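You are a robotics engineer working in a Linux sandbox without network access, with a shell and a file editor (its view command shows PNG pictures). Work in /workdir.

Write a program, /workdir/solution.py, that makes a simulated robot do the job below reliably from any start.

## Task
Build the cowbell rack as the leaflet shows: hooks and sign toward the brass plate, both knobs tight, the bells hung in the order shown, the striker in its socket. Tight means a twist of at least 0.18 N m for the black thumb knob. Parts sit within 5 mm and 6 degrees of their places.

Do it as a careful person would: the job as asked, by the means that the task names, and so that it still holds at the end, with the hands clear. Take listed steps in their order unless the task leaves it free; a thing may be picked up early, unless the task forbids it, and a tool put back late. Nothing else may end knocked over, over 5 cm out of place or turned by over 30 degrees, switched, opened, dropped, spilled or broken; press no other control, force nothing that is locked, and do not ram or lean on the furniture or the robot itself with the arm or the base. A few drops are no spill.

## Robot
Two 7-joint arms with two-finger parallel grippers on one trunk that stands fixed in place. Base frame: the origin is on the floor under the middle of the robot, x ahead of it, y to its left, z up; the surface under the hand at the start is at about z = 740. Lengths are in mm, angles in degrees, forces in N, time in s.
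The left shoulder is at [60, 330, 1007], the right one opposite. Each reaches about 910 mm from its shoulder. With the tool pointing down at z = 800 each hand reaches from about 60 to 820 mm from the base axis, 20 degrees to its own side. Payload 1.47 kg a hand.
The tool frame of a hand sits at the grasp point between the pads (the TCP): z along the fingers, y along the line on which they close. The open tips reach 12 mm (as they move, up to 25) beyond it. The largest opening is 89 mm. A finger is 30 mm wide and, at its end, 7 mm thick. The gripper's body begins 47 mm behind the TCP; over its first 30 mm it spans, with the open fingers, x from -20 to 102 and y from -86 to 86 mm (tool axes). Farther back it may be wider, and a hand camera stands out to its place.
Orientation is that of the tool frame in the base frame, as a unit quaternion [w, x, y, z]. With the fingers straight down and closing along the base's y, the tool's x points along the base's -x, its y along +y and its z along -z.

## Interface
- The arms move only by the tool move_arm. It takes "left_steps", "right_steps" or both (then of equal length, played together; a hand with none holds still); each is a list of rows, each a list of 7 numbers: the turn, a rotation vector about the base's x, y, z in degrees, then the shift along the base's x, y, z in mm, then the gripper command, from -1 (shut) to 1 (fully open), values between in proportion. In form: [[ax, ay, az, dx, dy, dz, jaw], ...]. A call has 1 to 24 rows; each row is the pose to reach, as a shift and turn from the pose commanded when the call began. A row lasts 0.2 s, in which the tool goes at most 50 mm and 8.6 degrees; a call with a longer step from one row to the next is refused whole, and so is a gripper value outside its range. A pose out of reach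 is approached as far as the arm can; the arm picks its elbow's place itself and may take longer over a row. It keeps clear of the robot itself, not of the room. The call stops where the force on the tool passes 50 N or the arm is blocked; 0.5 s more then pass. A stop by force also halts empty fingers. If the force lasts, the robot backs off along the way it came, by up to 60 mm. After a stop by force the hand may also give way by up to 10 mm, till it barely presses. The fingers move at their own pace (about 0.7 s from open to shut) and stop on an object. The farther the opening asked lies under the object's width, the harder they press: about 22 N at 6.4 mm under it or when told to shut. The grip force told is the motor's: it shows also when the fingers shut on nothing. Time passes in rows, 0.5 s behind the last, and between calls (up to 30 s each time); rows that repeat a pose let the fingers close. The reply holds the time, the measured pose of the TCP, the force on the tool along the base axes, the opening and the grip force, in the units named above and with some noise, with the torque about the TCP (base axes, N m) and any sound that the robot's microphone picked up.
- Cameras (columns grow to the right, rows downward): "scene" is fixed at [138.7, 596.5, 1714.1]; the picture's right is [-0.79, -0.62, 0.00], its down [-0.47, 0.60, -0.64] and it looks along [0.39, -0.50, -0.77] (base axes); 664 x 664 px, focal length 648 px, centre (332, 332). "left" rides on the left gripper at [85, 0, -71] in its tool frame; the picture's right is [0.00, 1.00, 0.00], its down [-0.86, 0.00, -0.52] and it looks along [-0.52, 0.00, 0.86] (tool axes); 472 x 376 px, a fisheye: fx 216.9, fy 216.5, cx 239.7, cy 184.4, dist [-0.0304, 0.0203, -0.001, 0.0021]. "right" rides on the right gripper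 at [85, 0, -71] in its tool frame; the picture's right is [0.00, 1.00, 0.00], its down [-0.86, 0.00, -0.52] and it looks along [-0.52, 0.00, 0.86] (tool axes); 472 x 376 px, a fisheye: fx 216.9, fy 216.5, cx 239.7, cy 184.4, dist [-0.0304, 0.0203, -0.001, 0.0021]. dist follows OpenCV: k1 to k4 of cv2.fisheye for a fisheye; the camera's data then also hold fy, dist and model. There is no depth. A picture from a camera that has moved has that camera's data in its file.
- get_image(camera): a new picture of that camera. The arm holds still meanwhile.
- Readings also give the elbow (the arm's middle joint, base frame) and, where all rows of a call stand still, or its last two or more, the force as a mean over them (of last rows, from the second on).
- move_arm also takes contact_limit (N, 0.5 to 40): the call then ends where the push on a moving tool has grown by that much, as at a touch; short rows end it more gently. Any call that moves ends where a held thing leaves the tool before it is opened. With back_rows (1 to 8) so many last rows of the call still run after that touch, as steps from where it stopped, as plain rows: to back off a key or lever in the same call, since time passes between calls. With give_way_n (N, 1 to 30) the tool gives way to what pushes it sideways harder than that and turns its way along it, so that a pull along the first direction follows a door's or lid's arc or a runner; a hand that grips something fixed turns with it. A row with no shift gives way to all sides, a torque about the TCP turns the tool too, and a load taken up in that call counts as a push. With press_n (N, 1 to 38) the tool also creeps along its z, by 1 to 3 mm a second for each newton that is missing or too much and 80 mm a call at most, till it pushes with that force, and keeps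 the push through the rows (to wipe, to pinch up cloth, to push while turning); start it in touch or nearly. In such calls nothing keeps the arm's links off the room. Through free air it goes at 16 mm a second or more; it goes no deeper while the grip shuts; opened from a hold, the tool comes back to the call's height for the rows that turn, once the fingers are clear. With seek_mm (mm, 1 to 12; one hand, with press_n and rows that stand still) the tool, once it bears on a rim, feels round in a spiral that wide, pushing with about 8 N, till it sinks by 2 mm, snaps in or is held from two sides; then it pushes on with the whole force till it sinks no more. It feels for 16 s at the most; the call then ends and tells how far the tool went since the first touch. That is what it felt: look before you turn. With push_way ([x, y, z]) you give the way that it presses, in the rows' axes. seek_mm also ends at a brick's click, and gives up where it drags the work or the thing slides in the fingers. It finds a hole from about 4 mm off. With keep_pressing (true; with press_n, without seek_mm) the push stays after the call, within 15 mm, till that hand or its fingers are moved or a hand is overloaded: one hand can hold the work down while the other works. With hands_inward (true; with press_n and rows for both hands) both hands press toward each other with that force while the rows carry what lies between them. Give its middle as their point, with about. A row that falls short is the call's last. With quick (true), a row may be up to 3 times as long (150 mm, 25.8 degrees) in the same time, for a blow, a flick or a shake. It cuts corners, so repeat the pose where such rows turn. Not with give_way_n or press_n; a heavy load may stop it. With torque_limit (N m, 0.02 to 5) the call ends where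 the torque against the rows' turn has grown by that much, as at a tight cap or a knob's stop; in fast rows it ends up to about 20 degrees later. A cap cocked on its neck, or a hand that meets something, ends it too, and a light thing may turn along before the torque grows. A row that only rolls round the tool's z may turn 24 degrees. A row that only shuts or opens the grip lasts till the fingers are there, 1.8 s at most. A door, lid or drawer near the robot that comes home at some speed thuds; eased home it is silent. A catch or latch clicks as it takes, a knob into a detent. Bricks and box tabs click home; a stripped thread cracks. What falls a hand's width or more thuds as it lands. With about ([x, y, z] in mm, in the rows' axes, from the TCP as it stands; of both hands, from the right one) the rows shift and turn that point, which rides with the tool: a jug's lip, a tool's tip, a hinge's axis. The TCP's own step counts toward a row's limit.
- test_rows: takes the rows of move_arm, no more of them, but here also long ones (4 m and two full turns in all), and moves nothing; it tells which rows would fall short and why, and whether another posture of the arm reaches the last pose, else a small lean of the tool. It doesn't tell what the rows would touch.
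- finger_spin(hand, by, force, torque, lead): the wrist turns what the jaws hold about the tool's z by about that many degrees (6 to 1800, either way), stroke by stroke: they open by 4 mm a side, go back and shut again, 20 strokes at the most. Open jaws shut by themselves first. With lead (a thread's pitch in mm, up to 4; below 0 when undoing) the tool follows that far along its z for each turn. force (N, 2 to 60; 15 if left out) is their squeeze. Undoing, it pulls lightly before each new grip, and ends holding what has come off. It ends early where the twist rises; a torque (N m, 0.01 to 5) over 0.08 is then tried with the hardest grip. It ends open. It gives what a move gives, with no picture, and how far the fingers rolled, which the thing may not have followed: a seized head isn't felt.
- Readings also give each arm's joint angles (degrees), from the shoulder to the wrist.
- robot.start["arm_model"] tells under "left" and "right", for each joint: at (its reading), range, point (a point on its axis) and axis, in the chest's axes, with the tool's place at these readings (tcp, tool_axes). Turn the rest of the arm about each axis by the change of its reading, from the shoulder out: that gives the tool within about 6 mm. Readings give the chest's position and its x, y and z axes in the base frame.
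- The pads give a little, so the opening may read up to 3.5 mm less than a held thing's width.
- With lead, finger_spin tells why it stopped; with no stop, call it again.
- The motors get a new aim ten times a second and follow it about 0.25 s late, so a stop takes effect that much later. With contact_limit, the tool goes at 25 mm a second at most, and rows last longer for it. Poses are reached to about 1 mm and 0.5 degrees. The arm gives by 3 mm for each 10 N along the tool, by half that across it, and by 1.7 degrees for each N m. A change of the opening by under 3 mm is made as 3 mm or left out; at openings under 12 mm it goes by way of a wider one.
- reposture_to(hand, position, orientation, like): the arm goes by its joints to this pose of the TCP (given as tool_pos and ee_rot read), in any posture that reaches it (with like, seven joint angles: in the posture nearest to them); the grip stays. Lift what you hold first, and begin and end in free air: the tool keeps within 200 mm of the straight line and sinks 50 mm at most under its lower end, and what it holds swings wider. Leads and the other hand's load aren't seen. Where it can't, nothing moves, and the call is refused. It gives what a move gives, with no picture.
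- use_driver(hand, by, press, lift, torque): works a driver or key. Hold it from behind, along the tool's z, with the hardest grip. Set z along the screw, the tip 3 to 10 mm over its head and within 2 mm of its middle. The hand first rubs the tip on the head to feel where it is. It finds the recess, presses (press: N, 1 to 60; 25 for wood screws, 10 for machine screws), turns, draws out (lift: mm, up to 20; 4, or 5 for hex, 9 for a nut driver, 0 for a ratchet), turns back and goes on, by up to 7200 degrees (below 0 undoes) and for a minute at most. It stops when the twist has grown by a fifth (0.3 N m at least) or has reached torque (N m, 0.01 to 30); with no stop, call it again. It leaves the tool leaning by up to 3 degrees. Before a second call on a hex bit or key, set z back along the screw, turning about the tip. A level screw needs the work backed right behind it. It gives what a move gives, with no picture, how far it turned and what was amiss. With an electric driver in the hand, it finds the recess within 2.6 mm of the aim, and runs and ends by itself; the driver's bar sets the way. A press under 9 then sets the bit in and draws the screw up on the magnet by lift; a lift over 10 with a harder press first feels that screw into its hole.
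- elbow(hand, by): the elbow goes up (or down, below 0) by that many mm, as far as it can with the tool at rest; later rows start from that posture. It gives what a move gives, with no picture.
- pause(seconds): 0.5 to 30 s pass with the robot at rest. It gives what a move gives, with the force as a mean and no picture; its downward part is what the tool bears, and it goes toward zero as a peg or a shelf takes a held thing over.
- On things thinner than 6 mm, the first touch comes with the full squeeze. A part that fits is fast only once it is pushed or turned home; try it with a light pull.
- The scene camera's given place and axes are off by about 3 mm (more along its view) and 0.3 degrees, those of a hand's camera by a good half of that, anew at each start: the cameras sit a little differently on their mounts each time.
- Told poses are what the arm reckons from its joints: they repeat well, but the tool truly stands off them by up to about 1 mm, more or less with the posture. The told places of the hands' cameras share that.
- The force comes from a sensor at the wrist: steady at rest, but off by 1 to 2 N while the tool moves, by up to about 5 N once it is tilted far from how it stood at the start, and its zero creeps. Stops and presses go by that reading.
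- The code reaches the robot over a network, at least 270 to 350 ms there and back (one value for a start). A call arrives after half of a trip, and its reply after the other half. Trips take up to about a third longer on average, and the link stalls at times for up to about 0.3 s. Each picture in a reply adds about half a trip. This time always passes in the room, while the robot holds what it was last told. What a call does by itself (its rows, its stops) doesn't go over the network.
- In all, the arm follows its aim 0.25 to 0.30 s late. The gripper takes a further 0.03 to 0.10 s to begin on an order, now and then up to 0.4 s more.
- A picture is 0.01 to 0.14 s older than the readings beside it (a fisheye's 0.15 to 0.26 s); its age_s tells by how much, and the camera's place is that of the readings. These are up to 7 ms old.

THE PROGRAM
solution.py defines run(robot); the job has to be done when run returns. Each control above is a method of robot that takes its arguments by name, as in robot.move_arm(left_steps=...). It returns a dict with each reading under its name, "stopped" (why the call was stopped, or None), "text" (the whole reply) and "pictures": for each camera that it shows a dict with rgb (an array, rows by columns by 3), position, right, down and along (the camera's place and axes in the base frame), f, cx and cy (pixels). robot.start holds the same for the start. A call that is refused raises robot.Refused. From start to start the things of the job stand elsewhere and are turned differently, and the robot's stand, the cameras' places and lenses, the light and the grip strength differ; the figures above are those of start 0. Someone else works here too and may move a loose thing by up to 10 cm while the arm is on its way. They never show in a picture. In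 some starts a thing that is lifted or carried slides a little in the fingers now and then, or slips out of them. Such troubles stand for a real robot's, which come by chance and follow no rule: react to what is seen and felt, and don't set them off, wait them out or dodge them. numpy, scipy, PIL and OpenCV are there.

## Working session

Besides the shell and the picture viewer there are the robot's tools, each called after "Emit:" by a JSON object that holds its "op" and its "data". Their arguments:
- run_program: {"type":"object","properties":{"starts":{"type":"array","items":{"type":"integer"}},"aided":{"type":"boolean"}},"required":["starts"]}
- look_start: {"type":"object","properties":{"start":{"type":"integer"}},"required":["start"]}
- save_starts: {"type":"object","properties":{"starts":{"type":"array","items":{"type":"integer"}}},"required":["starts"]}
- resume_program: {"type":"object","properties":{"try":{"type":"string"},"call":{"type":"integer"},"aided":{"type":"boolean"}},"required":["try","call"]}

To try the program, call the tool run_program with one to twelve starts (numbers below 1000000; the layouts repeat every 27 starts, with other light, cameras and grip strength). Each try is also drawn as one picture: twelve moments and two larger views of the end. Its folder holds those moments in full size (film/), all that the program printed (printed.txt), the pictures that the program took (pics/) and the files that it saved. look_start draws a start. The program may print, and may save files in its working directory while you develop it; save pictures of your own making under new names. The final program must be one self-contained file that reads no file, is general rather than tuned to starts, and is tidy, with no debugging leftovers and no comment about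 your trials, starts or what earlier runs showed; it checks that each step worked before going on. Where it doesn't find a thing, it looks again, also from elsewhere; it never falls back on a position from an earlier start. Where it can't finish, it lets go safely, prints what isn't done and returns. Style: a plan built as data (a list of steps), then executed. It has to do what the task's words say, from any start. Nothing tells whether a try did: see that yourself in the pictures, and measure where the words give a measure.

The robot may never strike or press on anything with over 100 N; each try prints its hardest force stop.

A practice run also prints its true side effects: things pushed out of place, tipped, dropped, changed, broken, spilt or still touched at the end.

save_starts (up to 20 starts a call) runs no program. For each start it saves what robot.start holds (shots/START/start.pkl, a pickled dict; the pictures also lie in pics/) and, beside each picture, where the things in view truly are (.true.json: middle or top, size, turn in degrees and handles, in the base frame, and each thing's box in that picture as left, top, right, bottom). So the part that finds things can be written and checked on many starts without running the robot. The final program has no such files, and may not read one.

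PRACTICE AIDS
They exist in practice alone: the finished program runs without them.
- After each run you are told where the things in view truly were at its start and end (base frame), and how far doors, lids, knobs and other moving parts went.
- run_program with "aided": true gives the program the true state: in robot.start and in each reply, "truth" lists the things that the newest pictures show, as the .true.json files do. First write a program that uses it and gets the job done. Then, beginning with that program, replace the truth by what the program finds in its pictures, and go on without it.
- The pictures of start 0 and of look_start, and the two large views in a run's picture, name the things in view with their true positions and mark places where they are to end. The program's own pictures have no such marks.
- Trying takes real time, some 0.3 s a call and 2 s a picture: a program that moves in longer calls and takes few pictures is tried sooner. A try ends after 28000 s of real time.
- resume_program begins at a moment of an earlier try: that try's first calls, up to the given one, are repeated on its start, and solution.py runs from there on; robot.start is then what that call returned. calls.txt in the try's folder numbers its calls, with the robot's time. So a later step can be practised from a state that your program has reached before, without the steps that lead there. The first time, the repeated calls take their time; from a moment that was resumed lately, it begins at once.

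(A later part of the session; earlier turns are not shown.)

```bash
cd /workdir; sed -n 70,125p runs/018_start6/log.txt | cut -c1-200; cat src/00_head.py src/10_geometry.py src/20_shapes.py
```

```text
[148 718s]   track beam 1 0.78 [611.5 128.3 949.3] [ -1.7  -1.9 -88.8] moved [ 0.   0.4 -0.4] [-2.1 -0.   0. ] | truth d[-0.1 -1.4 -0.8] yaw -89.0 tilt 3
[148 718s]   hold beam | truth d[-0.1 -1.4 -0.8] yaw -89.0 tilt 3 mount [ 0.2  0.7  0.5  1.2 -1.7 -1.8]
[148 718s]   pitch [-2.2 -0.2 -0.4]
[150 729s]     move_arm left {'contact_limit': 3} [609.5 127.4 956.8] F [-0.3, -0.5, -2.1] T [0.09, -0.03, 0.01] w 27.9   
[150 729s] TRY (0, -1.5) off [-0.3  0.2 -0.1] F [-0.3, -0.5, -2.1] T [0.09, -0.03, 0.01] False
[152 736s]   track beam 1 0.77 [608.3 128.7 949.4] [ -0.4  -0.5 -88.6] moved [ 0.   0.  -0.4] [-0.3 -0.  -0. ] | truth d[ 0.2 -1.3 -0.9] yaw -88.0 tilt 1
[152 736s]   hold beam | truth d[ 0.2 -1.3 -0.7] yaw -88.0 tilt 1 mount [ 0.2  0.7  0.5  1.2 -1.7 -1.8]
[152 736s]   pitch [-0.7 -0.1 -0.1]
[152 736s] STEP beam
[152 736s]  plan beam held left pinch (0, 0, 10) from [608.8 127.5 977.7 -88.4   2.8   0. ] to [610.8 127.  938.4 -88.3   3.4   0.2] 
[154 746s]   track beam 1 0.76 [545.1 126.7 954. ] [ -0.1  -0.1 -88.5] moved [ 0.  -0.3  0.1] [0. 0. 0.] | truth d[ 0.4 -1.1 -0.5] yaw -88.0 tilt 0
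[154 746s]   track base 1 0.73 [587.1 128.4 740. ] [  0.    0.  -88.5] moved [-0.   0.6 -0. ] [ 0.   0.  -0.1] | truth d[-0.1 -0.4  0. ] yaw -88.0 tilt 0
[154 746s]   hold beam | truth d[ 0.4 -1.1 -0.5] yaw -88.0 tilt 0 base | truth d[-0.2 -0.4  0. ] yaw -88.0 tilt 0 mount [ 0.2  0.7  0.5  1.2 -1.7 -1.8]
[156 763s]     move_arm left {'contact_limit': 3} [611.3 128.7 982.1] F [-0.2, -0.2, -1.8] T [0.04, -0.02, 0.0] w 27.9   
[157 774s]     move_arm left {'contact_limit': 6} [611.6 128.1 938.8] F [-0.1, -0.7, 0.1] T [0.15, 0.08, 0.01] w 27.9 stopped in row 13 (left hand): the force on the tool changed by as much as was ask
[160 784s]  misfit beam 0.00 [ -0.2  23.1 170. ] [ 0.  -0.  -0.1]
[164 804s]  misfit beam 0.07 [  0.   23.2 170.1] [-0.2 -0.1  0.1]
[164 804s]   inspect beam True 0.77 | truth d[ 0.3 -0.9 -0.7] yaw -88.0 tilt 0
[164 804s] STEP first knob
[164 804s]  plan first knob  left pinch (0, 0, 9) from [707.5 124.3 767.5 -43.6   0.   -0. ] to [605.5 297.5 955.5   1.6  -0.    0. ] 
[169 829s]   track first knob 1 0.68 [707.4 124.4 740. ] [  0.    0.  -43.6] moved [-0.1  0.  -0. ] [ 0. -0. -0.] | truth d[ 0.6 -0.4  0. ] yaw 129.0 tilt 0
[171 838s]     move_arm left {'contact_limit': 5} [707.9 124.4 767.3] F [0.3, -0.2, 0.1] T [0.04, 0.06, 0.0] w 46.5   
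[174 849s]   track first knob 1 0.79 [707.6 124.4 770.4] [  0.1   0.1 -43.8] moved [-0.2  0.2  0.1] [0.1 0.1 0. ] | truth d[ 0.4 -0.4  0.6] yaw 129.0 tilt 0
[174 849s]   hold first knob | truth d[ 0.4 -0.4  0.6] yaw 129.0 tilt 0 mount [ 0.2  0.7  0.5  1.2 -1.7 -1.8]
[174 849s]  plan first knob held left pinch (0, 0, 9) from [707.8 124.2 797.8 -43.8  -0.   -0.1] to [605.7 297.5 955.4   1.6   0.   -0.3] 
[178 875s]   track first knob 1 0.89 [606.3 297.4 953.3] [ 0.1 -1.3  1.5] moved [ 0.8  0.  -0.2] [ 0. -1. -0.] | truth d[ 0.9 -0.4 -0.3] yaw 175.0 tilt 0
[178 875s]   track beam 1 0.79 [610.1 128.8 910. ] [ -0.    0.  -88.4] moved [ 0.  -0.7  0. ] [0. 0. 0.] | truth d[ 0.3 -0.2 -0.5] yaw -88.0 tilt 0
[178 875s]   hold first knob | truth d[ 0.9 -0.4 -0.2] yaw 175.0 tilt 0 beam | truth d[ 0.3 -0.  -0.5] yaw -88.0 tilt 0 mount [ 0.2  0.7  0.6  1.3 -1.7 -1.8]
[180 882s]   track first knob 1 0.90 [605.  296.6 953.8] [0.1 0.2 1.5] moved [-0.  0.  1.] [0. 0. 0.] | truth d[1.  0.4 0.2] yaw 175.0 tilt 1
[180 882s]   track beam 1 0.78 [610.4 129.  910. ] [ -0.   -0.  -88.4] moved [0.3 0.4 0. ] [-0.  0. -0.] | truth d[-0.  -0.4 -0.5] yaw -88.0 tilt 0
[180 882s]   hold first knob | truth d[0.9 0.4 0.5] yaw 175.0 tilt 1 beam | truth d[-0.1 -0.  -0.5] yaw -88.0 tilt 0 mount [ 0.2  0.7  0.6  1.3 -1.8 -1.9]
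[182 897s]     move_arm left {'contact_limit': 4} [605.6 296.5 960.9] F [0.3, 0.0, 0.4] T [0.01, -0.03, 0.01] w 27.6 stopped in row 8 (left hand): the force on the tool changed by as much as was asked
[183 1115s]     finger_spin left {'by': 1080, 'force': 20, 'lead': 1.0, 'torque': 0.25} [607.1 295.6 957.6] F [0.2, -0.2, 0.5] T [0.05, 0.05, 0.0] w 41.7   {'fingers rolled': 1070.0, 'strokes': 7}
[184 1346s]     finger_spin left {'by': 1080, 'force': 20, 'lead': 1.0, 'torque': 0.25} [607.1 294.5 955.3] F [0.1, 0.3, 0.2] T [-0.03, 0.04, 0.0] w 41.7   {'fingers rolled': 900.0, 'strokes': 6}
[185 1496s]     finger_spin left {'by': 1080, 'force': 20, 'lead': 1.0, 'torque': 0.25} [607.4 295.9 954.9] F [0.0, -0.5, -0.1] T [0.09, 0.01, 0.0] w 41.7 the twist at the wrist rose to the torque ask
[188 1504s]  misfit first knob 0.00 [-168.    0.   18.] [-0.  0. 90.]
[192 1526s]  misfit first knob 0.26 [-168.2   -0.9   17.6] [-0.   0.1 90.3]
[192 1526s]   inspect first knob True 0.83 | truth d[ 0.2 -1.   0.4] yaw 165.0 tilt 0
[192 1526s]  plan first knob  left pinch (0, 0, 9) from [604.8 297.  955.5   1.9  -0.   -0. ] to [605.8 296.9 955.5   1.6  -0.    0. ] 
[196 1549s]   track first knob 1 0.74 [605.  296.9 928. ] [0.  0.  1.9] moved [ 0.2 -0.1 -0. ] [ 0.  0. -0.] | truth d[-0.  -0.9  0. ] yaw 165.0 tilt 0
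[198 1559s]     move_arm left {'contact_limit': 5} [604.6 296.9 955.5] F [0.1, 0.5, 0.4] T [-0.06, 0.04, 0.01] w 45.9   
[200 1872s]     finger_spin left {'by': -1080, 'force': 20, 'lead': -1.0} [605.  296.4 959. ] F [-0.4, -0.2, -0.1] T [0.06, -0.04, 0.01] w 41.7   {'fingers rolled': -871.0, 'strokes': 7}
[201 2182s]     finger_spin left {'by': -1080, 'force': 20, 'lead': -1.0} [604.4 297.4 961.2] F [-0.4, -0.2, 0.8] T [0.05, -0.03, 0.01] w 41.7   {'fingers rolled': -720.0, 'strokes': 5}
[202 2456s]     finger_spin left {'by': -1080, 'force': 20, 'lead': -1.0} [603.3 297.7 969.7] F [-0.5, -0.1, 0.3] T [0.04, -0.05, 0.0] w 27.6 it has come off its thread and is still held  {'fingers ro
[204 2466s]   track first knob 1 0.91 [602.3 298.5 964.3] [ -2.    0.  152.3] moved [-0.7  0.4 -2.8] [-0.5 -0.9 -0. ] | truth d[-0.1 -0.6  0.7] yaw -43.0 tilt 2
[204 2466s]   hold first knob | truth d[-0.  -0.6  0.8] yaw -43.0 tilt 2 mount [ 0.2  0.7  0.6  1.3 -1.8 -1.9]
[204 2466s] UNSCREWED t: 758.2
left_tool_pos: [602.6, 298.1, 994.6]
left_ee_rot: [0.004, 0.239, 0.971, 0.002]
left_wrist_force: [-0.3, 0.1, 0.5]
left_torque: [0.01, -0.02, 0.01]
left_grip_width: 27.6
left_grasp_force: 27.2
left_joint angles: [15.6, 13.2, -13.7, 96.5, 3.1, 70.1, 153.7]
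left_elbow: [176.0, 310.9, 1280.8]
r
"""Builds the cowbell rack.

Every part has a solid model. The hand cameras find the parts by colour and measure them by their edges; a planner
picks the hand, the grasp and the way; PLAN, near the end of the file, lists the steps. Lengths are in mm, angles
in degrees, and a pose is a 4 x 4 matrix.
"""
from contextlib import suppress
from dataclasses import dataclass, replace
from functools import cached_property, lru_cache
from itertools import product

import cv2
import numpy as np
from scipy.sparse.csgraph import dijkstra
from scipy.spatial import ConvexHull
from scipy.spatial.transform import Rotation

TABLE = 740.0
UP = np.array([0.0, 0.0, 1.0])
HANDS = ('left', 'right')
SIDE = {'left': 1, 'right': -1}


class Trouble(Exception):
    """A step went wrong; it may work when tried again."""
# ---------------------------------------------------------------------------------------------------- geometry

def turn(vector):
    """Rotation matrix of a rotation vector, or of many."""
    return Rotation.from_rotvec(np.array(vector, float), degrees=True).as_matrix()


def turn_of(matrix):
    """Rotation vector of a rotation matrix or a pose, or of many."""
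    return Rotation.from_matrix(matrix[..., :3, :3]).as_rotvec(degrees=True)


def pose(at=(0, 0, 0), axes=np.eye(3)):
    at = np.asarray(at, float)
    result = np.zeros(np.broadcast_shapes(at.shape[:-1], axes.shape[:-2]) + (4, 4))
    result[..., :3, :3], result[..., :3, 3], result[..., 3, 3] = axes, at, 1
    return result


def standing(x, y, z, yaw=0.0):
    return pose((x, y, z), turn((0, 0, yaw)))


def inverse(frame):
    return pose(-frame[:3, :3].T @ frame[:3, 3], frame[:3, :3].T)


def carry(frame, points):
    """Points given in a frame, in the frame's parent."""
    return np.asarray(points, float) @ frame[:3, :3].T + frame[:3, 3]


def shifted(frame, by):
    return pose(frame[..., :3, 3] + by, frame[..., :3, :3])


def length(vectors, axis=-1):
    return np.linalg.norm(vectors, axis=axis)


def unit(vectors):
    return np.asarray(vectors, float) / np.maximum(length(vectors), 1e-9)[..., None]


def dot(a, b):
    return np.sum(a * b, -1)


def angle_between(a, b):
    return np.degrees(np.arctan2(length(np.cross(a, b)), dot(a, b)))


def swing(a, b):
    """The least rotation that takes one direction to another, as a rotation vector."""
    return unit(np.cross(a, b)) * angle_between(a, b)[..., None]


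def bearing(vectors):
    return np.degrees(np.arctan2(vectors[..., 1], vectors[..., 0]))


def wrap(angle):
    return (angle + 180) % 360 - 180


def gap(a, b):
    """Distance and angle between two poses."""
    return length(a[:3, 3] - b[:3, 3]), length(turn_of(a[:3, :3] @ b[:3, :3].T))


def between(a, b, share):
    return pose(a[:3, 3] + share * (b - a)[:3, 3], turn(share * turn_of(b[:3, :3] @ a[:3, :3].T)) @ a[:3, :3])


def inside(bounds, points):
    """How far the points lie inside a rectangle, given by its least and its greatest x and y."""
    return np.minimum(points[..., :2] - bounds[0], bounds[1] - points[..., :2]).min(-1)
# ---------------------------------------------------------------------------------------------------- solid models

def ring(half_x, half_y, z, at=(0, 0), bevel=0.0):
    """A level rectangle, with cut corners if bevelled."""
    a, b = half_x, half_y
    corners = [(a, b - bevel), (a - bevel, b), (bevel - a, b), (-a, b - bevel)] if bevel else [(a, b), (-a, b)]
    corners += [(-x, -y) for x, y in corners]
    return np.array([(at[0] + x, at[1] + y, z) for x, y in corners], float)


def circle(centre, radius, axis=UP, sides=16):
    axis = unit(axis)
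    across = unit(np.cross((0, 1, 0) if abs(axis[2]) > 0.9 else UP, axis))
    angles = np.arange(sides)[:, None] * 2 * np.pi / sides
    return centre + radius * (np.cos(angles) * across + np.sin(angles) * np.cross(axis, across))


def box(colour, half_x, half_y, low, high, at=(0, 0)):
    return colour, ring(half_x, half_y, low, at), ring(half_x, half_y, high, at)


def rod(colour, a, b, radius, end_radius=None, sides=16):
    axis = np.subtract(b, a)
    return colour, circle(a, radius, axis, sides), circle(b, end_radius or radius, axis, sides)


def spindle(colour, *profile):
    """Solids turned about z, from (z, radius) pairs."""
    return [rod(colour, (0, 0, low), (0, 0, high), a, b, 20) for (low, a), (high, b) in zip(profile, profile[1:])]


class Shape:
    """Convex solids, each a colour and two rings that it is spanned between, and outlines drawn on their tops.

    The first solid is the main one; its middle is the core.
    """

    def __init__(self, solids, marks=(), front=None):
        self.solids, self.marks, self.front = solids, marks, front
        self.corners = np.vstack([np.vstack(rings) for _, *rings in solids])
        self.middle = (self.corners.min(0) + self.corners.max(0)) / 2
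        self.radius = length(self.corners - self.middle).max()
        self.core = np.vstack(solids[0][1:]).mean(0)
        self.faces = []
        for _, low, high in solids:
            next_low, next_high = np.roll(low, -1, 0), np.roll(high, -1, 0)
            normals = unit(np.vstack([np.cross(next_high - low, high - next_low),
                                      np.cross(low, next_low).sum(0), np.cross(high, next_high).sum(0)]))
            spots = np.vstack([(low + next_high) / 2, low[0], high[0]])
            normals *= np.sign(dot(normals, spots - (low + high).mean(0) / 2))[:, None]
            self.faces.append(np.c_[normals, dot(normals, spots)])
        self.planes = np.vstack(self.faces)
        self.first_plane = np.cumsum([0] + [len(faces) for faces in self.faces[:-1]])

    def distance(self, points):
        """About how far the points lie outside."""
        heights = points @ self.planes[:, :3].T - self.planes[:, 3]
        return np.maximum.reduceat(heights, self.first_plane, 1).min(1)

    def hides(self, eye, points, margin=0.0):
        """Which points the shape, grown by the margin, hides from the eye; all in its own frame."""
        rays, hidden = points - eye, np.zeros(len(points), bool)
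        nearest = np.clip(rays @ (self.middle - eye) / dot(rays, rays), 0, 1)[:, None] * rays + eye
        close = length(nearest - self.middle) < self.radius + 2 * abs(margin)
        rate = rays[close] @ self.planes[:, :3].T
        crossing = (self.planes[:, 3] + margin - self.planes[:, :3] @ eye) / np.where(rate == 0, 1e-12, rate)
        enter = np.maximum.reduceat(np.where(rate < 0, crossing, 0), self.first_plane, 1)
        leave = np.minimum.reduceat(np.where(rate >= 0, crossing, 1), self.first_plane, 1)
        hidden[close] = np.any(np.maximum(enter, 0) < np.minimum(leave, 1), 1)
        return hidden

    @cached_property
    def parts(self):
        """For each of its colours, the shape of the solids that show it."""
        return {colour: Shape([solid for solid in self.solids if colour in (solid[0], self.front)])
                for colour in {self.front, *(solid[0] for solid in self.solids)} - {None}}

    @cached_property
    def boxes(self):
        """The frames and half sizes of boxes round the solids."""
        frames, halves = [], []
        for (_, *rings), faces in zip(self.solids, self.faces):
            z = faces[-1, :3]
            y = unit(np.cross(z, (1, 0, 0) if abs(z[0]) < 0.9 else UP))
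            axes = np.c_[np.cross(y, z), y, z]
            corners = np.vstack(rings) @ axes
            frames.append(pose(axes @ (corners.max(0) + corners.min(0)) / 2, axes))
            halves.append(np.ptp(corners, axis=0) / 2)
        return np.array(frames), np.array(halves)

    @cached_property
    def edges(self):
        """Points along the edges: place, step to the next, the normals on both sides, and if it is a crease."""
        joined = {}
        for (_, low, high), faces in zip(self.solids, self.faces):
            normals = faces[:, :3]
            for i in range(len(low)):
                for a, b, other in ((low[i - 1], low[i], -2), (high[i - 1], high[i], -1), (low[i], high[i], i)):
                    key = tuple(np.round(a + b, 2))
                    joined[key] = a, b, normals[:-2][i - 1], joined[key][2] if key in joined else normals[other]
        lines = list(joined.values())
        creased = [a @ b < 0.68 for _, _, a, b in lines]
        for outline in self.marks:
            lines += [(a, b, UP, UP) for a, b in zip(outline, np.roll(outline, -1, 0))]
            creased += [True] * len(outline)
        start, end, first, second = (np.array(column) for column in zip(*lines))
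        counts = np.ceil(length(end - start) / np.clip(self.radius / 30, 2, 5)).astype(int)
        line = np.repeat(np.arange(len(lines)), counts)
        steps = ((end - start) / counts[:, None])[line]
        places = start[line] + steps * np.concatenate([np.arange(n) + 0.5 for n in counts])[:, None]
        return places, steps, first[line], second[line], np.array(creased)[line]

    @cached_property
    def skin(self):
        """Points spread over the surface, in no order: place, normal and the colour's layer."""
        random, samples = np.random.default_rng(0), []
        hulls = [ConvexHull(np.vstack(rings)) for _, *rings in self.solids]
        for (colour, *_), hull in zip(self.solids, hulls):
            a, b, c = triangles = hull.points[hull.simplices.T]
            areas = length(np.cross(b - a, c - a))
            count = int(10 + (200 + 2 * self.radius) * hull.area / sum(other.area for other in hulls)) if colour else 0
            chosen = np.searchsorted(np.cumsum(areas) / areas.sum(), (np.arange(count) + 0.5) / count)
            places = np.einsum('nk,knj->nj', random.dirichlet((2, 2, 2), count), triangles[:, chosen])
            for place, normal in zip(places, hull.equations[chosen, :3]):
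                samples.append((place, normal, self.front if self.front and normal[1] < -0.9 else colour))
        places, normals, colours = (np.array(column) for column in zip(*samples))
        outer = random.permutation(np.flatnonzero(self.distance(places + 0.3 * normals) > 0))
        return places[outer], normals[outer], np.array([LAYER[colour] for colour in colours[outer]])


@dataclass(eq=False)
class Pinch:
    """A place where a part can be held: its middle, the axis that the jaws close on, and the width there."""
    centre: tuple
    axis: int
    width: float
    cost: float = 0.0
    taper: float = 0.0

    @property
    def opening(self):
        return round(self.width + 18)

    def holds(self, width):
        """Whether shut jaws that stand this wide have the part."""
        return -5 - self.taper < width - self.width < 3


@dataclass(eq=False)
class Kind:
    """A kind of thing that looks the same `folds` times round its z.

    It stands upright or lies on a side named in `downs`, and may be put down in the first `stands` of these ways.
    """
    shape: Shape
    folds: int = 1
    downs: tuple = ()
    pinches: tuple = ()
    stands: int = 1

    @cached_property
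    def twins(self):
        return pose(axes=turn(np.outer(np.arange(self.folds), UP) * 360 / self.folds))

    @cached_property
    def rests(self):
        """Its poses on a level surface at z = 0, with its core over the origin; upright first."""
        rests = []
        for down in ((0, 0, -1), *self.downs):
            axes = turn((180, 0, 0) if down[2] == 1 else swing(unit(down), -UP))
            x, y, _ = axes @ self.shape.core
            rests.append(pose((-x, -y, -(self.shape.corners @ axes[2]).min()), axes))
        return rests

    def twin_near(self, frame, other):
        """Of the poses that look like this one, the one that is turned most like the other."""
        if self.folds == ROUND:
            return pose(frame[:3, 3], turn(swing(other[:3, 2], frame[:3, 2])) @ other[:3, :3])
        twins = frame @ self.twins
        return twins[np.argmax(np.einsum('nij,ij->n', twins[:, :3, :3], other[:3, :3]))]


PLATE, SOCKET_TOP, POST_HEIGHT, BEAM_HEIGHT, SLOT_TOP = 20.0, 50.0, 150.0, 18.0, 27.0
PLATE_BOUNDS = np.array([(-195, -62), (195, 62)])
POST_X, POST_Y = 168.0, 22.3
STRIKER_AT = (173.1, -43.8)
HOOKS_X, HOOK_TIP_Y, HOOK_Z = (-111.0, -37.0, 37.0, 111.0), -54.5, 9.0
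ROUND = 24


def base_kind():
    sockets = [(x, POST_Y) for x in (-POST_X, POST_X)]
    solids = [box('slate', 195, 62, 0, 19.2), box('yellow', 45, 8, 19.2, 20.4, (0, -52)),
              rod('black', (*STRIKER_AT, 19.2), (*STRIKER_AT, 48), 11)]
    solids += [box('black', 15.3, 15.3, 19.2, SOCKET_TOP, at) for at in sockets]
    return Kind(Shape(solids, [ring(13.1, 13.1, SOCKET_TOP, at) for at in sockets] + [circle((*STRIKER_AT, 48), 8.2)]))


def beam_kind():
    solids = [box('wood', 190, 14, 0, BEAM_HEIGHT), box('wood', 76.1, 12, BEAM_HEIGHT, SLOT_TOP)]
    for x in HOOKS_X:
        solids += [rod('yellow', (x, -14, HOOK_Z), (x, -23.2, HOOK_Z), 5, sides=10),
                   rod('yellow', (x, -23.2, HOOK_Z), (x, HOOK_TIP_Y, HOOK_Z), 2.5, sides=10),
                   rod('yellow', (x, HOOK_TIP_Y, HOOK_Z), (x, HOOK_TIP_Y, 16), 2.5, sides=10)]
    marks = [ring(71.2, 7.5, SLOT_TOP)] + [circle((x, 0, BEAM_HEIGHT), 3.7, sides=10) for x in (-POST_X, POST_X)]
    return Kind(Shape(solids, marks), 1, ((0, 1, 0), (0, 0, 1)), (Pinch((0, 0, 10), 1, 28),))


def bell_kind(colour, mouth, shoulder, top):
    """A cowbell, from the half sizes of its mouth and its shoulder and the height of its loop."""
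    body = top - 27.5
    solids = [(colour, ring(*mouth, 0, bevel=5.1), ring(*shoulder, body, bevel=4.1))]
    for side in (-1, 1):
        roof = [np.array([(x, -5, z), (x, 5, z), (x, 5, z - 2.2), (x, -5, z - 2.2)])
                for x, z in ((side * 13.3, top - 7.8), (0, top))]
        solids += [box(colour, 1.1, 5, body, top - 8.8, (side * 12.2, 0)), (colour, *roof)]
    slopes = np.subtract(mouth, shoulder) / body
    pinches = [Pinch((0, 0, top - 15), 0, 26.6)]
    pinches += [Pinch((0, 0, body - 16), axis, 2 * mouth[axis], 80, 2 * slopes[axis] * body) for axis in (0, 1)]
    return Kind(Shape(solids), 2, ((0, 1, slopes[1]), (1, 0, slopes[0])), pinches)


def leaflet_kind():
    slope = pose((0, -96, 8), turn((-30, 0, 0)))
    board = ('paper', *(carry(slope, ring(210, 1.5, z, (0, 1.5))) for z in (0, 297)))
    return Kind(Shape([board, box('paper', 210, 96, 0, 3)]))


POST = Kind(Shape([box('wood', 11, 11, 0, POST_HEIGHT), rod(None, (0, 0, POST_HEIGHT), (0, 0, 177), 3, sides=10)]),
            4, ((1, 0, 0),), (Pinch((0, 0, 128), 1, 22), Pinch((0, 0, 95), 1, 22, 20)))
KNOB = Kind(Shape(spindle('black', (0, 14), (16, 14), (22, 7.8))),
            ROUND, ((1, 0, 0), (0, 0, 1)), (Pinch((0, 0, 9), 1, 28),), 3)
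KINDS = {
    'leaflet': leaflet_kind(),
    'base': base_kind(),
    'holder': Kind(Shape([box('wood', 90, 30, 0, 12), rod('wood', (0, 0, 12), (0, 0, 38), 10),
                          *(box('wood', 16.8, 16.8, 12, 38, (x, 0)) for x in (-60, 60))]), 2),
    'beam': beam_kind(),
    'first post': POST,
    'second post': POST,
    'striker': Kind(Shape([rod('wood', (0, 0, 0), (0, 0, 86), 6, sides=12),
                           *spindle('red', (86, 7), (87.5, 10.5), (91, 12), (101, 12), (104.5, 10.5), (106, 7))]),
                    ROUND, ((1, 0, -0.066),), (Pinch((0, 0, 96), 1, 24), Pinch((0, 0, 62), 1, 12, 40))),
    'sign': Kind(Shape([box('wood', 70, 6, 0, 50)], front='white'), 1, ((1, 0, 0), (-1, 0, 0), (0, 1, 0), (0, -1, 0)),
                 (Pinch((0, 0, 34), 1, 12), *(Pinch((x, 0, 34), 1, 12, 30) for x in (-30, 30)),
                  *(Pinch((x, 0, 25), 2, 50, 40) for x in (-30, 30))), 3),
    'red bell': bell_kind('red', (31, 21.2), (22.6, 14), 83),
    'yellow bell': bell_kind('yellow', (27.7, 19), (20.2, 12.5), 76.6),
    'green bell': bell_kind('green', (24.3, 16.5), (17.6, 10.8), 70.8),
    'white bell': bell_kind('white', (21.5, 14.7), (16, 9.8), 65.7),
    'first knob': KNOB,
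    'second knob': KNOB,
}
```

```bash
cd /workdir; cat src/70_job.py src/80_plan.py src/90_run.py
```

```text
# ---------------------------------------------------------------------------------------------------- the job

# Where each hand looks from at first: x, y to its own side, and the yaw.
SURVEY = ((490, 370, 70), (670, 280, 0), (620, 80, -60), (460, 110, -130))
TWIST = 0.25
IN_HOLDER = {'first post': -60, 'second post': 60, 'striker': 0}


class Job:
    """What is known of the things, and the work on them."""

    def __init__(self, robot):
        self.arms, self.scene, self.hold = Arms(robot), Scene({}, None), None
        self.begun, self.built, self.tight, self.doubted, self.failures = set(), set(), set(), set(), 0

    @property
    def things(self):
        """The things' poses, with a held one where the hand has it now."""
        if self.hold:
            self.scene.things[self.hold.name] = self.arms.tool(self.hold.hand) @ inverse(self.hold.grasp.frame)
        return self.scene.things

    # ------------------------------------------------------------------------------------------------ getting about

    def go(self, hand, goal, opening=FULL_OPENING):
        """Brings a hand to a pose, round everything that is known; the other hand is parked first."""
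        other = HANDS[hand == 'left']
        if not self.hold and not self.arms.parked(other):
            self.park(other)
        if self.arms.wound(hand) and not self.hold:
            self.park(hand)
        try:
            self.travel(hand, goal, opening)
        except Trouble:
            self.scene.dead_ends += [] if self.lost() else [(hand, goal)]
            raise

    def travel(self, hand, goal, opening):
        width = max(round(self.arms.width(hand)), 4)
        self.arms.travel(hand, self.scene.route(hand, self.arms.tool(hand), goal, width, self.hold))
        if not self.hold and abs(opening - self.arms.jaws[hand]) > 1:
            self.arms.set_jaws(hand, opening)

    def park(self, hand):
        self.travel(hand, PARK[hand], FULL_OPENING)
        if self.arms.wound(hand):
            self.arms.straighten(hand)

    # ------------------------------------------------------------------------------------------------ looking

    def survey(self):
        """Looks over the whole table from high up, and finds everything on it."""
        views = []
        for hand in HANDS:
            tool = self.arms.tool(hand)
            self.arms.play(hand, [shifted(tool, UP * share * max(1050 - tool[2, 3], 0)) for share in (0.3, 0.7, 1)])
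            self.arms.straighten(hand)
        for hand in HANDS:
            for x, y, yaw in SURVEY:
                tool = pose((x, y * SIDE[hand], 995), tool_axes(yaw * SIDE[hand]) @ turn((0, 25, 0)))
                self.arms.travel(hand, [stance_of(hand, self.arms.tool(hand)), stance_of(hand, tool)])
                views.append(self.arms.look(hand))
            self.arms.travel(hand, [stance_of(hand, frame) for frame in (self.arms.tool(hand), PARK[hand])])
        self.scene.table = table_bounds(views)
        for name in KINDS:
            self.things[name], score = self.spot(views, name)
            self.doubted |= {name} if score < LIKELY - 0.05 else set()
            if name in ('base', 'beam', 'second knob'):
                guesses = [Guess(*thing) for thing in without(self.things, 'leaflet', *self.doubted).items()]
                for mount in self.arms.mounts.values():
                    mount.forget()
                self.things.update(zip((guess.name for guess in guesses), fit(views, guesses, self.things, True)))
        self.doubted = {name for name, frame in self.things.items() if agreement(views, name, frame, self.things) < SURE}

    def spot(self, views, name, leaning=False):
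        """A thing's likeliest pose in the views, and how sure it is: where it belongs, or else anywhere."""
        others, table = without(self.things, name, *self.doubted, *self.rack(name)), self.scene.table
        best = best_of((None, -1), *(track(views, Guess(name, berth.frame), others, table) for berth in self.berths(name)))
        return best if best[1] > SURE else best_of(best, search(views, name, others, table, leaning))

    def rack(self, name):
        """The things that move as one with this thing."""
        rack = {'base', *self.built}
        return rack if name in rack & {step.bearer for step in PLAN} else {name}

    def berths(self, name):
        """The stations in the holder and on the rack that the thing may be in."""
        berths = [step.station(self.things) for step in PLAN if step.part == name and name in self.begun]
        if name in IN_HOLDER:
            berths.append(Station(self.things['holder'] @ pose((IN_HOLDER[name], 0, 12)), 45 * UP[None]))
        return berths

    def view_of(self, point, distance, views=(), subject=None, eyes=()):
        """A picture of a point, from another side than the given views and eyes."""
        tools = {hand: self.arms.tool(hand) for hand in ([self.hold.hand] if self.hold else HANDS)}
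        eyes = [*eyes, *(view.frame[:3, 3] for view in views)]
        for hand, tool in self.scene.vantages(point, distance, tools, eyes, subject, self.hold)[:4]:
            with suppress(Trouble):
                self.go(hand, tool)
                return [self.arms.look(hand)]
        return []

    def find(self, name):
        """Finds a thing that is not where it was thought to be: near there first, then all over the table."""
        middle, (depth, width) = self.scene.table.mean(0), np.ptp(self.scene.table, axis=0)
        sweep = [(*(middle + (x * depth, y * width)), TABLE) for y in (0.36, 0.12, -0.12, -0.36) for x in (-0.3, 0)]
        views, point = [], carry(self.things[name], KINDS[name].shape.core) * (1, 1, 0) + (TABLE + 30) * UP
        for stage in range(4):
            for _ in range(2):
                views += self.view_of(point, 280 if stage == 0 else 200, views, name)
            for spot in sweep if stage == 2 else ():
                views += self.view_of(np.array(spot), 330)
            frame, score = self.spot(views, name, stage > 0) if views else (self.things[name], 0)
            point = carry(frame, KINDS[name].shape.core)
            if score > (SURE, SURE - 0.05, SURE - 0.05, LIKELY)[stage]:
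                self.settle(name, frame)
                return
        raise Trouble(f'the {name} is not to be found')

    def settle(self, name, frame):
        """Notes a thing's new pose."""
        change = frame @ inverse(self.things[name])
        self.things.update({part: change @ self.things[part] for part in self.rack(name)})
        self.doubted.discard(name)

    def measure(self, views, name, freedom=RESTING):
        """Measures a thing that should be near its known pose."""
        frame, score = track(views, Guess(name, self.things[name], freedom), self.things, self.scene.table)
        if score < LIKELY:
            self.doubted.add(name)
            raise Trouble(f'the {name} is not where it was')
        self.settle(name, frame)

    def measure_hold(self, step=None):
        """Measures how the held thing sits in the fingers and, in the same picture, the thing that is to bear it."""
        name, hand, grasp = self.hold.name, self.hold.hand, self.hold.grasp
        views, tool, things = [self.arms.look(hand)], self.arms.tool(hand), self.things
        guesses = [Guess(name, things[name], PINCHED, pose(carry(things[name], grasp.pinch.centre), tool[:3, :3]))]
        if step:
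            posts = tuple((post, inverse(things[step.bearer]) @ things[post]) for post in step.studs)
            guesses.append(Guess(step.bearer, things[step.bearer], LEVEL, riders=posts))
        found = [track(views, guess, things, self.scene.table) for guess in guesses]
        if step and found[1][1] < LIKELY - 0.05 * (1 + self.failures):
            self.doubted.add('base')
            raise Trouble(f'the {step.bearer} is not where it was')
        guesses = [replace(guess, frame=frame) for guess, (frame, score) in zip(guesses, found) if score > LIKELY - 0.1]
        for guess, frame in zip(guesses, fit(views, guesses, things, True, 3) if guesses else ()):
            if guess.name == name:
                self.hold.grasp = replace(grasp, frame=inverse(frame) @ tool, room=-1)
            else:
                self.settle(guess.name, frame)

    # ------------------------------------------------------------------------------------------------ handling

    def plan(self, name, targets):
        """The station that a thing is at, and the first leg of its way to the targets."""
        frame, kind = self.things[name], KINDS[name]
        berths = [berth for berth in self.berths(name) if gap(kind.twin_near(frame, berth.frame), berth.frame)[0] < 15]
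        source = replace(berths[0], frame=frame) if berths else Station(frame, 30 * UP[None])
        return source, self.scene.carry_plan(name, source, targets, self.hold, 25.0 * self.failures)

    def take(self, name, targets):
        """Picks a thing up with a grasp that suits its way to the targets."""
        source, leg = self.plan(name, targets)
        hand, grasp, pinch = leg.hand, leg.grasp, leg.grasp.pinch
        self.things[name] = leg.start
        self.go(hand, backed(leg.start @ grasp.frame, grasp.back), pinch.opening)
        self.measure([self.arms.look(hand)], name)
        distance, angle = gap(self.things[name], leg.start)
        if distance > 8 or angle > 12:
            raise Trouble(f'the {name} has moved')
        tool = self.things[name] @ grasp.frame
        self.arms.move(hand, backed(tool, grasp.back))
        if self.arms.feel(hand, tool, 5) < 3:
            self.arms.set_jaws(hand, 0)
            if source.spun and pinch.holds(self.arms.width(hand)):
                tool = self.unscrew(name, hand, pinch)
        if not pinch.holds(self.arms.width(hand)):
            self.doubted.add(name)
            self.let_go(hand, grasp)
            raise Trouble(f'the fingers missed the {name}')
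        self.hold = Hold(name, hand, grasp)
        for shift in source.way:
            self.arms.move(hand, shifted(tool, shift))
        self.measure_hold()

    def unscrew(self, name, hand, pinch):
        """Turns a knob back until it has come off in the fingers; gives the tool's pose then."""
        self.tight.discard(name)
        for _ in range(5):
            self.arms.spin(hand, -1080)
            if pinch.holds(self.arms.width(hand)):
                break
        return self.arms.tool(hand)

    def let_go(self, hand, grasp):
        self.scene.things, self.hold = self.things, None
        self.arms.set_jaws(hand, grasp.pinch.opening)
        self.arms.move(hand, backed(self.arms.tool(hand), grasp.back))

    def put(self, targets, step=None):
        """Carries the held thing on and leaves it; tells whether that was at a target."""
        name, hand = self.hold.name, self.hold.hand
        leg = self.plan(name, targets)[1]
        step, way = step if leg.target in targets else None, leg.target.way
        self.go(hand, shifted(leg.end, way[-1]) @ self.hold.grasp.frame)
        frame = self.line_up(leg, step)
        tool, grasp = frame @ self.hold.grasp.frame, self.hold.grasp
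        near = len(way) == 1 or self.arms.feel(hand, shifted(tool, way[0]), 3) < 2
        if not (near and getattr(self, step.fixing if step else 'stand')(hand, tool, step)):
            for shift in way if near else way[1:]:
                self.arms.move(hand, shifted(tool, shift))
            raise Trouble(f'the {name} does not go into its place')
        self.let_go(hand, grasp)
        self.things[name] = frame
        if not step:
            self.measure([self.arms.look(hand)], name)
        return leg.target in targets

    def line_up(self, leg, step):
        """Brings the held thing to the outer end of the way to its place, by sight; gives its pose in that place.

        After failures the aim is set off a little, each time another way.
        """
        name, hand, frame = self.hold.name, self.hold.hand, leg.end
        aside = turn(137 * self.failures * UP)[0] * np.clip(0.5 * self.failures - 0.5, 0, 1.5)
        for _ in range(3):
            self.measure_hold(step)
            if step:
                frame = shifted(KINDS[name].twin_near(step.station(self.things).frame, frame), aside)
            hover = shifted(frame, leg.target.way[-1]) @ self.hold.grasp.frame
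            distance, angle = gap(hover, self.arms.tool(hand))
            if distance > 12 or angle > 6 or (leg.target.spun and not self.hold.grasp.centred):
                raise Trouble(f'the {name} has slid in the fingers')
            self.arms.move(hand, hover)
            if distance < 3 and angle < 1.5:
                break
        return frame

    def lower(self, hand, tool, beyond, limit):
        """Lowers the hand to a touch, at most so far beyond a pose; tells how far above that pose it is then."""
        self.arms.feel(hand, shifted(tool, -beyond * UP), limit)
        return self.arms.tool(hand)[2, 3] - tool[2, 3]

    def stand(self, hand, tool, _):
        return self.lower(hand, tool, 3, 3) < 4

    def hang(self, hand, tool, _):
        return self.lower(hand, tool, 0, 3) < 4

    def seat(self, hand, tool, step):
        if self.lower(hand, tool, 4, 6) > step.depth - 4 and not step.studs:
            self.arms.seek(hand, 10)
        return self.arms.tool(hand)[2, 3] - tool[2, 3] < min(step.depth - 4, 8)

    def screw(self, hand, tool, step):
        if self.lower(hand, tool, 0, 4) > step.depth:
            self.arms.seek(hand, 6)
        if self.arms.tool(hand)[2, 3] - tool[2, 3] > step.depth:
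            return False
        if any('torque asked for' in self.arms.spin(hand, 1080, torque=TWIST) for _ in range(5)):
            self.tight.add(step.part)
        return True

    # ------------------------------------------------------------------------------------------------ the steps

    def persist(self, work):
        """Repeats a piece of work until it tells that it is done, mending what goes wrong."""
        self.failures = 0
        for _ in range(18):
            try:
                for name in KINDS:
                    if name in self.doubted and (not self.hold or name == 'base'):
                        self.find(name)
                if work():
                    return
            except Trouble:
                self.failures += 1
                self.recover()
                if self.failures > 7:
                    raise
        raise Trouble('the work makes no headway')

    def lost(self):
        """Whether the hand has lost what it held."""
        return self.hold and not self.hold.grasp.pinch.holds(self.arms.width(self.hold.hand))

    def recover(self):
        hold = self.hold
        if self.lost():
            self.scene.things, self.hold = self.things, None
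            self.things[hold.name] = shifted(self.things[hold.name], (TABLE - self.things[hold.name][2, 3]) * UP)
            self.doubted.add(hold.name)

    def bring(self, name, targets, step=None):
        if not self.hold:
            self.take(name, targets)
        return self.put(targets, step)

    def misfit(self, step):
        """How far a part is from its place, as a share of what is allowed."""
        goal, kind = step.station(self.things).frame, KINDS[step.part]
        frame = kind.twin_near(self.things[step.part], goal)
        tilt = angle_between(frame[:3, 2], goal[:3, 2]) if kind.folds == ROUND else gap(frame, goal)[1]
        apart = carry(frame, kind.shape.core) - carry(goal, kind.shape.core)
        return max(length(apart) / 4, tilt / 5, abs(apart[2]) / 2.5)

    def rack_ends(self):
        """Places from which the rack shows end on."""
        return carry(self.things['base'], [(-250, 0, 350), (250, 0, 350)])

    def bears_out(self, step, views):
        """Whether the views show a part in its place; if so, it is measured together with what bears it."""
        guesses = [Guess(step.part, self.things[step.part], SEATED), Guess(step.bearer, self.things[step.bearer], LEVEL)]
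        frame, bearer = fit(views, guesses, self.things, reach=3)
        if agreement(views, step.part, frame, self.things) < SURE - 0.05:
            return False
        self.settle(step.bearer, bearer)
        self.settle(step.part, frame)
        return self.misfit(step) < 1

    def inspect(self, step, views):
        """Tells whether a part is in its place, from as many sides as it takes."""
        point = carry(self.things[step.part], KINDS[step.part].shape.middle)
        for _ in range(2):
            views = views + self.view_of(point, 170, views, step.part, self.rack_ends())
            if len(views) > 1 and self.bears_out(step, views[-2:]):
                return True
        self.measure(views, step.part, LOOSE)
        return self.misfit(step) < 1

    def build(self, step):
        """Puts a part in its place, unless it is seen to be there."""
        views = []

        def work():
            fast = step.fixing != 'screw' or step.part in self.tight
            if step.part in self.begun and fast and not self.hold and self.misfit(step) < 4:
                seen, views[:] = views[:], []
                if self.inspect(step, seen):
                    return True
            self.begun.add(step.part)
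            views.clear()
            if self.bring(step.part, [step.station(self.things)], step):
                views.append(self.arms.look(min(HANDS, key=self.arms.parked)))

        self.built.discard(step.part)
        self.persist(work)
        frame, core = self.things[step.part], KINDS[step.part].shape.core
        upright = turn(swing(frame[:3, 2], UP)) @ frame[:3, :3]
        x, y, _ = carry(frame, core) - upright @ core
        self.things[step.part] = pose((x, y, step.station(self.things).frame[2, 3]), upright)
        self.built.add(step.part)

    def review(self):
        """Looks over what is built, and mends what has been upset, unless other parts rest on it."""
        views, built = [], [step for step in PLAN if step.part in self.built]
        for x in (-70, 70):
            views += self.view_of(carry(self.things['base'], (x, -15, 140)), 260, views, eyes=self.rack_ends())
        with suppress(Trouble):
            self.measure(views, 'base')
        for step in built:
            laden = any(step.part in (other.bearer, *other.studs) for other in built)
            if not laden and not self.bears_out(step, views):
                self.build(step)

    def move_aside(self, name, keep_out):
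        targets = self.scene.relays(name, keep_out)
        if not targets:
            raise Trouble(f'there is no room for the {name}')
        while not self.bring(name, targets):
            pass

    def draw_base_near(self):
        """Slides the base toward the robot if the hands cannot reach all of the rack, and makes room for that."""
        self.persist(lambda: True)
        if buildable(self.scene, self.things['base']):
            return
        way, shape = slide_goal(self.scene), KINDS['base'].shape
        swept = np.vstack([carry(frame, ring(210, 77, 50)) for frame in way])
        boxes = (way[:, None] @ shape.boxes[0], shape.boxes[1])

        def work():
            for name in [self.hold.name] if self.hold else (step.part for step in PLAN):
                if self.hold or clearance(boxes, boxes_of([(KINDS[name].shape, self.things[name])])).min() < 10:
                    return self.move_aside(name, swept)
            return buildable(self.scene, self.things['base']) or self.pull(way[-1])

        self.persist(work)

    def fetch_early(self):
        """Moves the parts that the rack would shut in to where they stay within reach."""
        around = carry(self.things['base'], ring(230, 130, 50))
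        for name in list(hemmed_in(self.scene)):
            self.persist(lambda: self.move_aside(name, np.vstack([around, around + (500, 0, 0)])) or True)

    def withdraw(self):
        """Puts down what is still held, and takes the hands out of the way."""
        with suppress(Trouble):
            if self.hold:
                self.put(self.scene.relays(self.hold.name))
        with suppress(Trouble):
            self.recover()
            if self.hold:
                tool = self.arms.tool(self.hold.hand)
                self.arms.feel(self.hold.hand, shifted(tool, (TABLE - tool[2, 3]) * UP), 3)
                self.let_go(self.hold.hand, self.hold.grasp)
        for hand in HANDS:
            with suppress(Trouble):
                self.park(hand)

    def pull(self, goal):
        hand, first, last = stroke(self.scene, goal)
        before = self.things['base']
        self.go(hand, shifted(first, 45 * UP), 0)
        self.measure([self.arms.look(hand)], 'base')
        if gap(before, self.things['base'])[0] > 2.5:
            return
        self.doubted.add('base')
        if self.arms.feel(hand, first, 5) < 3:
            self.arms.feel(hand, last, 25)
        pull = self.arms.tool(hand)[:3, 3] - first[:3, 3]
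        self.arms.move(hand, shifted(self.arms.tool(hand), -5 * unit(pull)))
        self.arms.move(hand, shifted(self.arms.tool(hand), 45 * UP))
        travel = max(length(pull) - 5, 0)
        self.things['base'] = pulled(before, *((travel, 0) if carry(inverse(before), first[:3, 3])[0] < 0 else (0, travel)), 0)
# ---------------------------------------------------------------------------------------------------- the plan

@dataclass(eq=False)
class Step:
    """A part and its place on the part that bears it.

    The part comes free when it has risen by `depth`; it comes in from `ahead` of its place or, with `aside`, from
    the robot's side, where it does not hide the place. `fixing` names the work that puts it there, and `studs`
    the posts that it has to meet.
    """
    part: str
    bearer: str
    place: tuple
    fixing: str
    depth: float
    ahead: float = 0.0
    aside: float = 0.0
    studs: tuple = ()

    def station(self, things):
        frame = things[self.bearer] @ pose(self.place)
        if self.studs and set(self.studs) <= set(things):
            a, b = (carry(things[post], (0, 0, POST_HEIGHT + 20)) for post in self.studs)
            if length((a + b) / 2 - frame[:3, 3] - 20 * UP) < 8:
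                frame = standing(*(a + b)[:2] / 2, frame[2, 3], bearing((b - a) * np.sign((b - a) @ frame[:3, 0])))
        way = [UP * (self.depth + (0 if self.ahead else 17))]
        if self.ahead or self.aside:
            way.append(way[0] - (self.ahead + self.aside * np.sign(frame[0, 1])) * frame[:3, 1])
        return Station(frame, np.array(way), spun=self.fixing == 'screw')


def hanging(bell, hook):
    top = KINDS[bell].shape.corners[:, 2].max()
    return Step(bell, 'beam', (HOOKS_X[hook], -37, 15.5 - top), 'hang', 13, ahead=42)


PLAN = [
    Step('first post', 'base', (-POST_X, POST_Y, PLATE), 'seat', 30),
    Step('second post', 'base', (POST_X, POST_Y, PLATE), 'seat', 30),
    Step('beam', 'base', (0, POST_Y, PLATE + POST_HEIGHT), 'seat', 27, aside=65, studs=('first post', 'second post')),
    Step('first knob', 'beam', (-POST_X, 0, BEAM_HEIGHT), 'screw', 8),
    Step('second knob', 'beam', (POST_X, 0, BEAM_HEIGHT), 'screw', 8),
    Step('sign', 'beam', (0, 0, BEAM_HEIGHT), 'seat', 9, aside=38),
    hanging('red bell', 0),
    hanging('yellow bell', 1),
    hanging('green bell', 2),
    hanging('white bell', 3),
    Step('striker', 'base', (*STRIKER_AT, PLATE), 'seat', 28),
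]
def run(robot):
    job = Job(robot)
    try:
        job.survey()
        job.draw_base_near()
        job.fetch_early()
        for step in PLAN:
            try:
                job.build(step)
            except Trouble:
                job.withdraw()
                job.review()
                job.build(step)
        job.review()
    except Trouble as trouble:
        print('Not done:', ', '.join(step.part for step in PLAN if step.part not in job.built), '-', trouble)
    job.withdraw()
```

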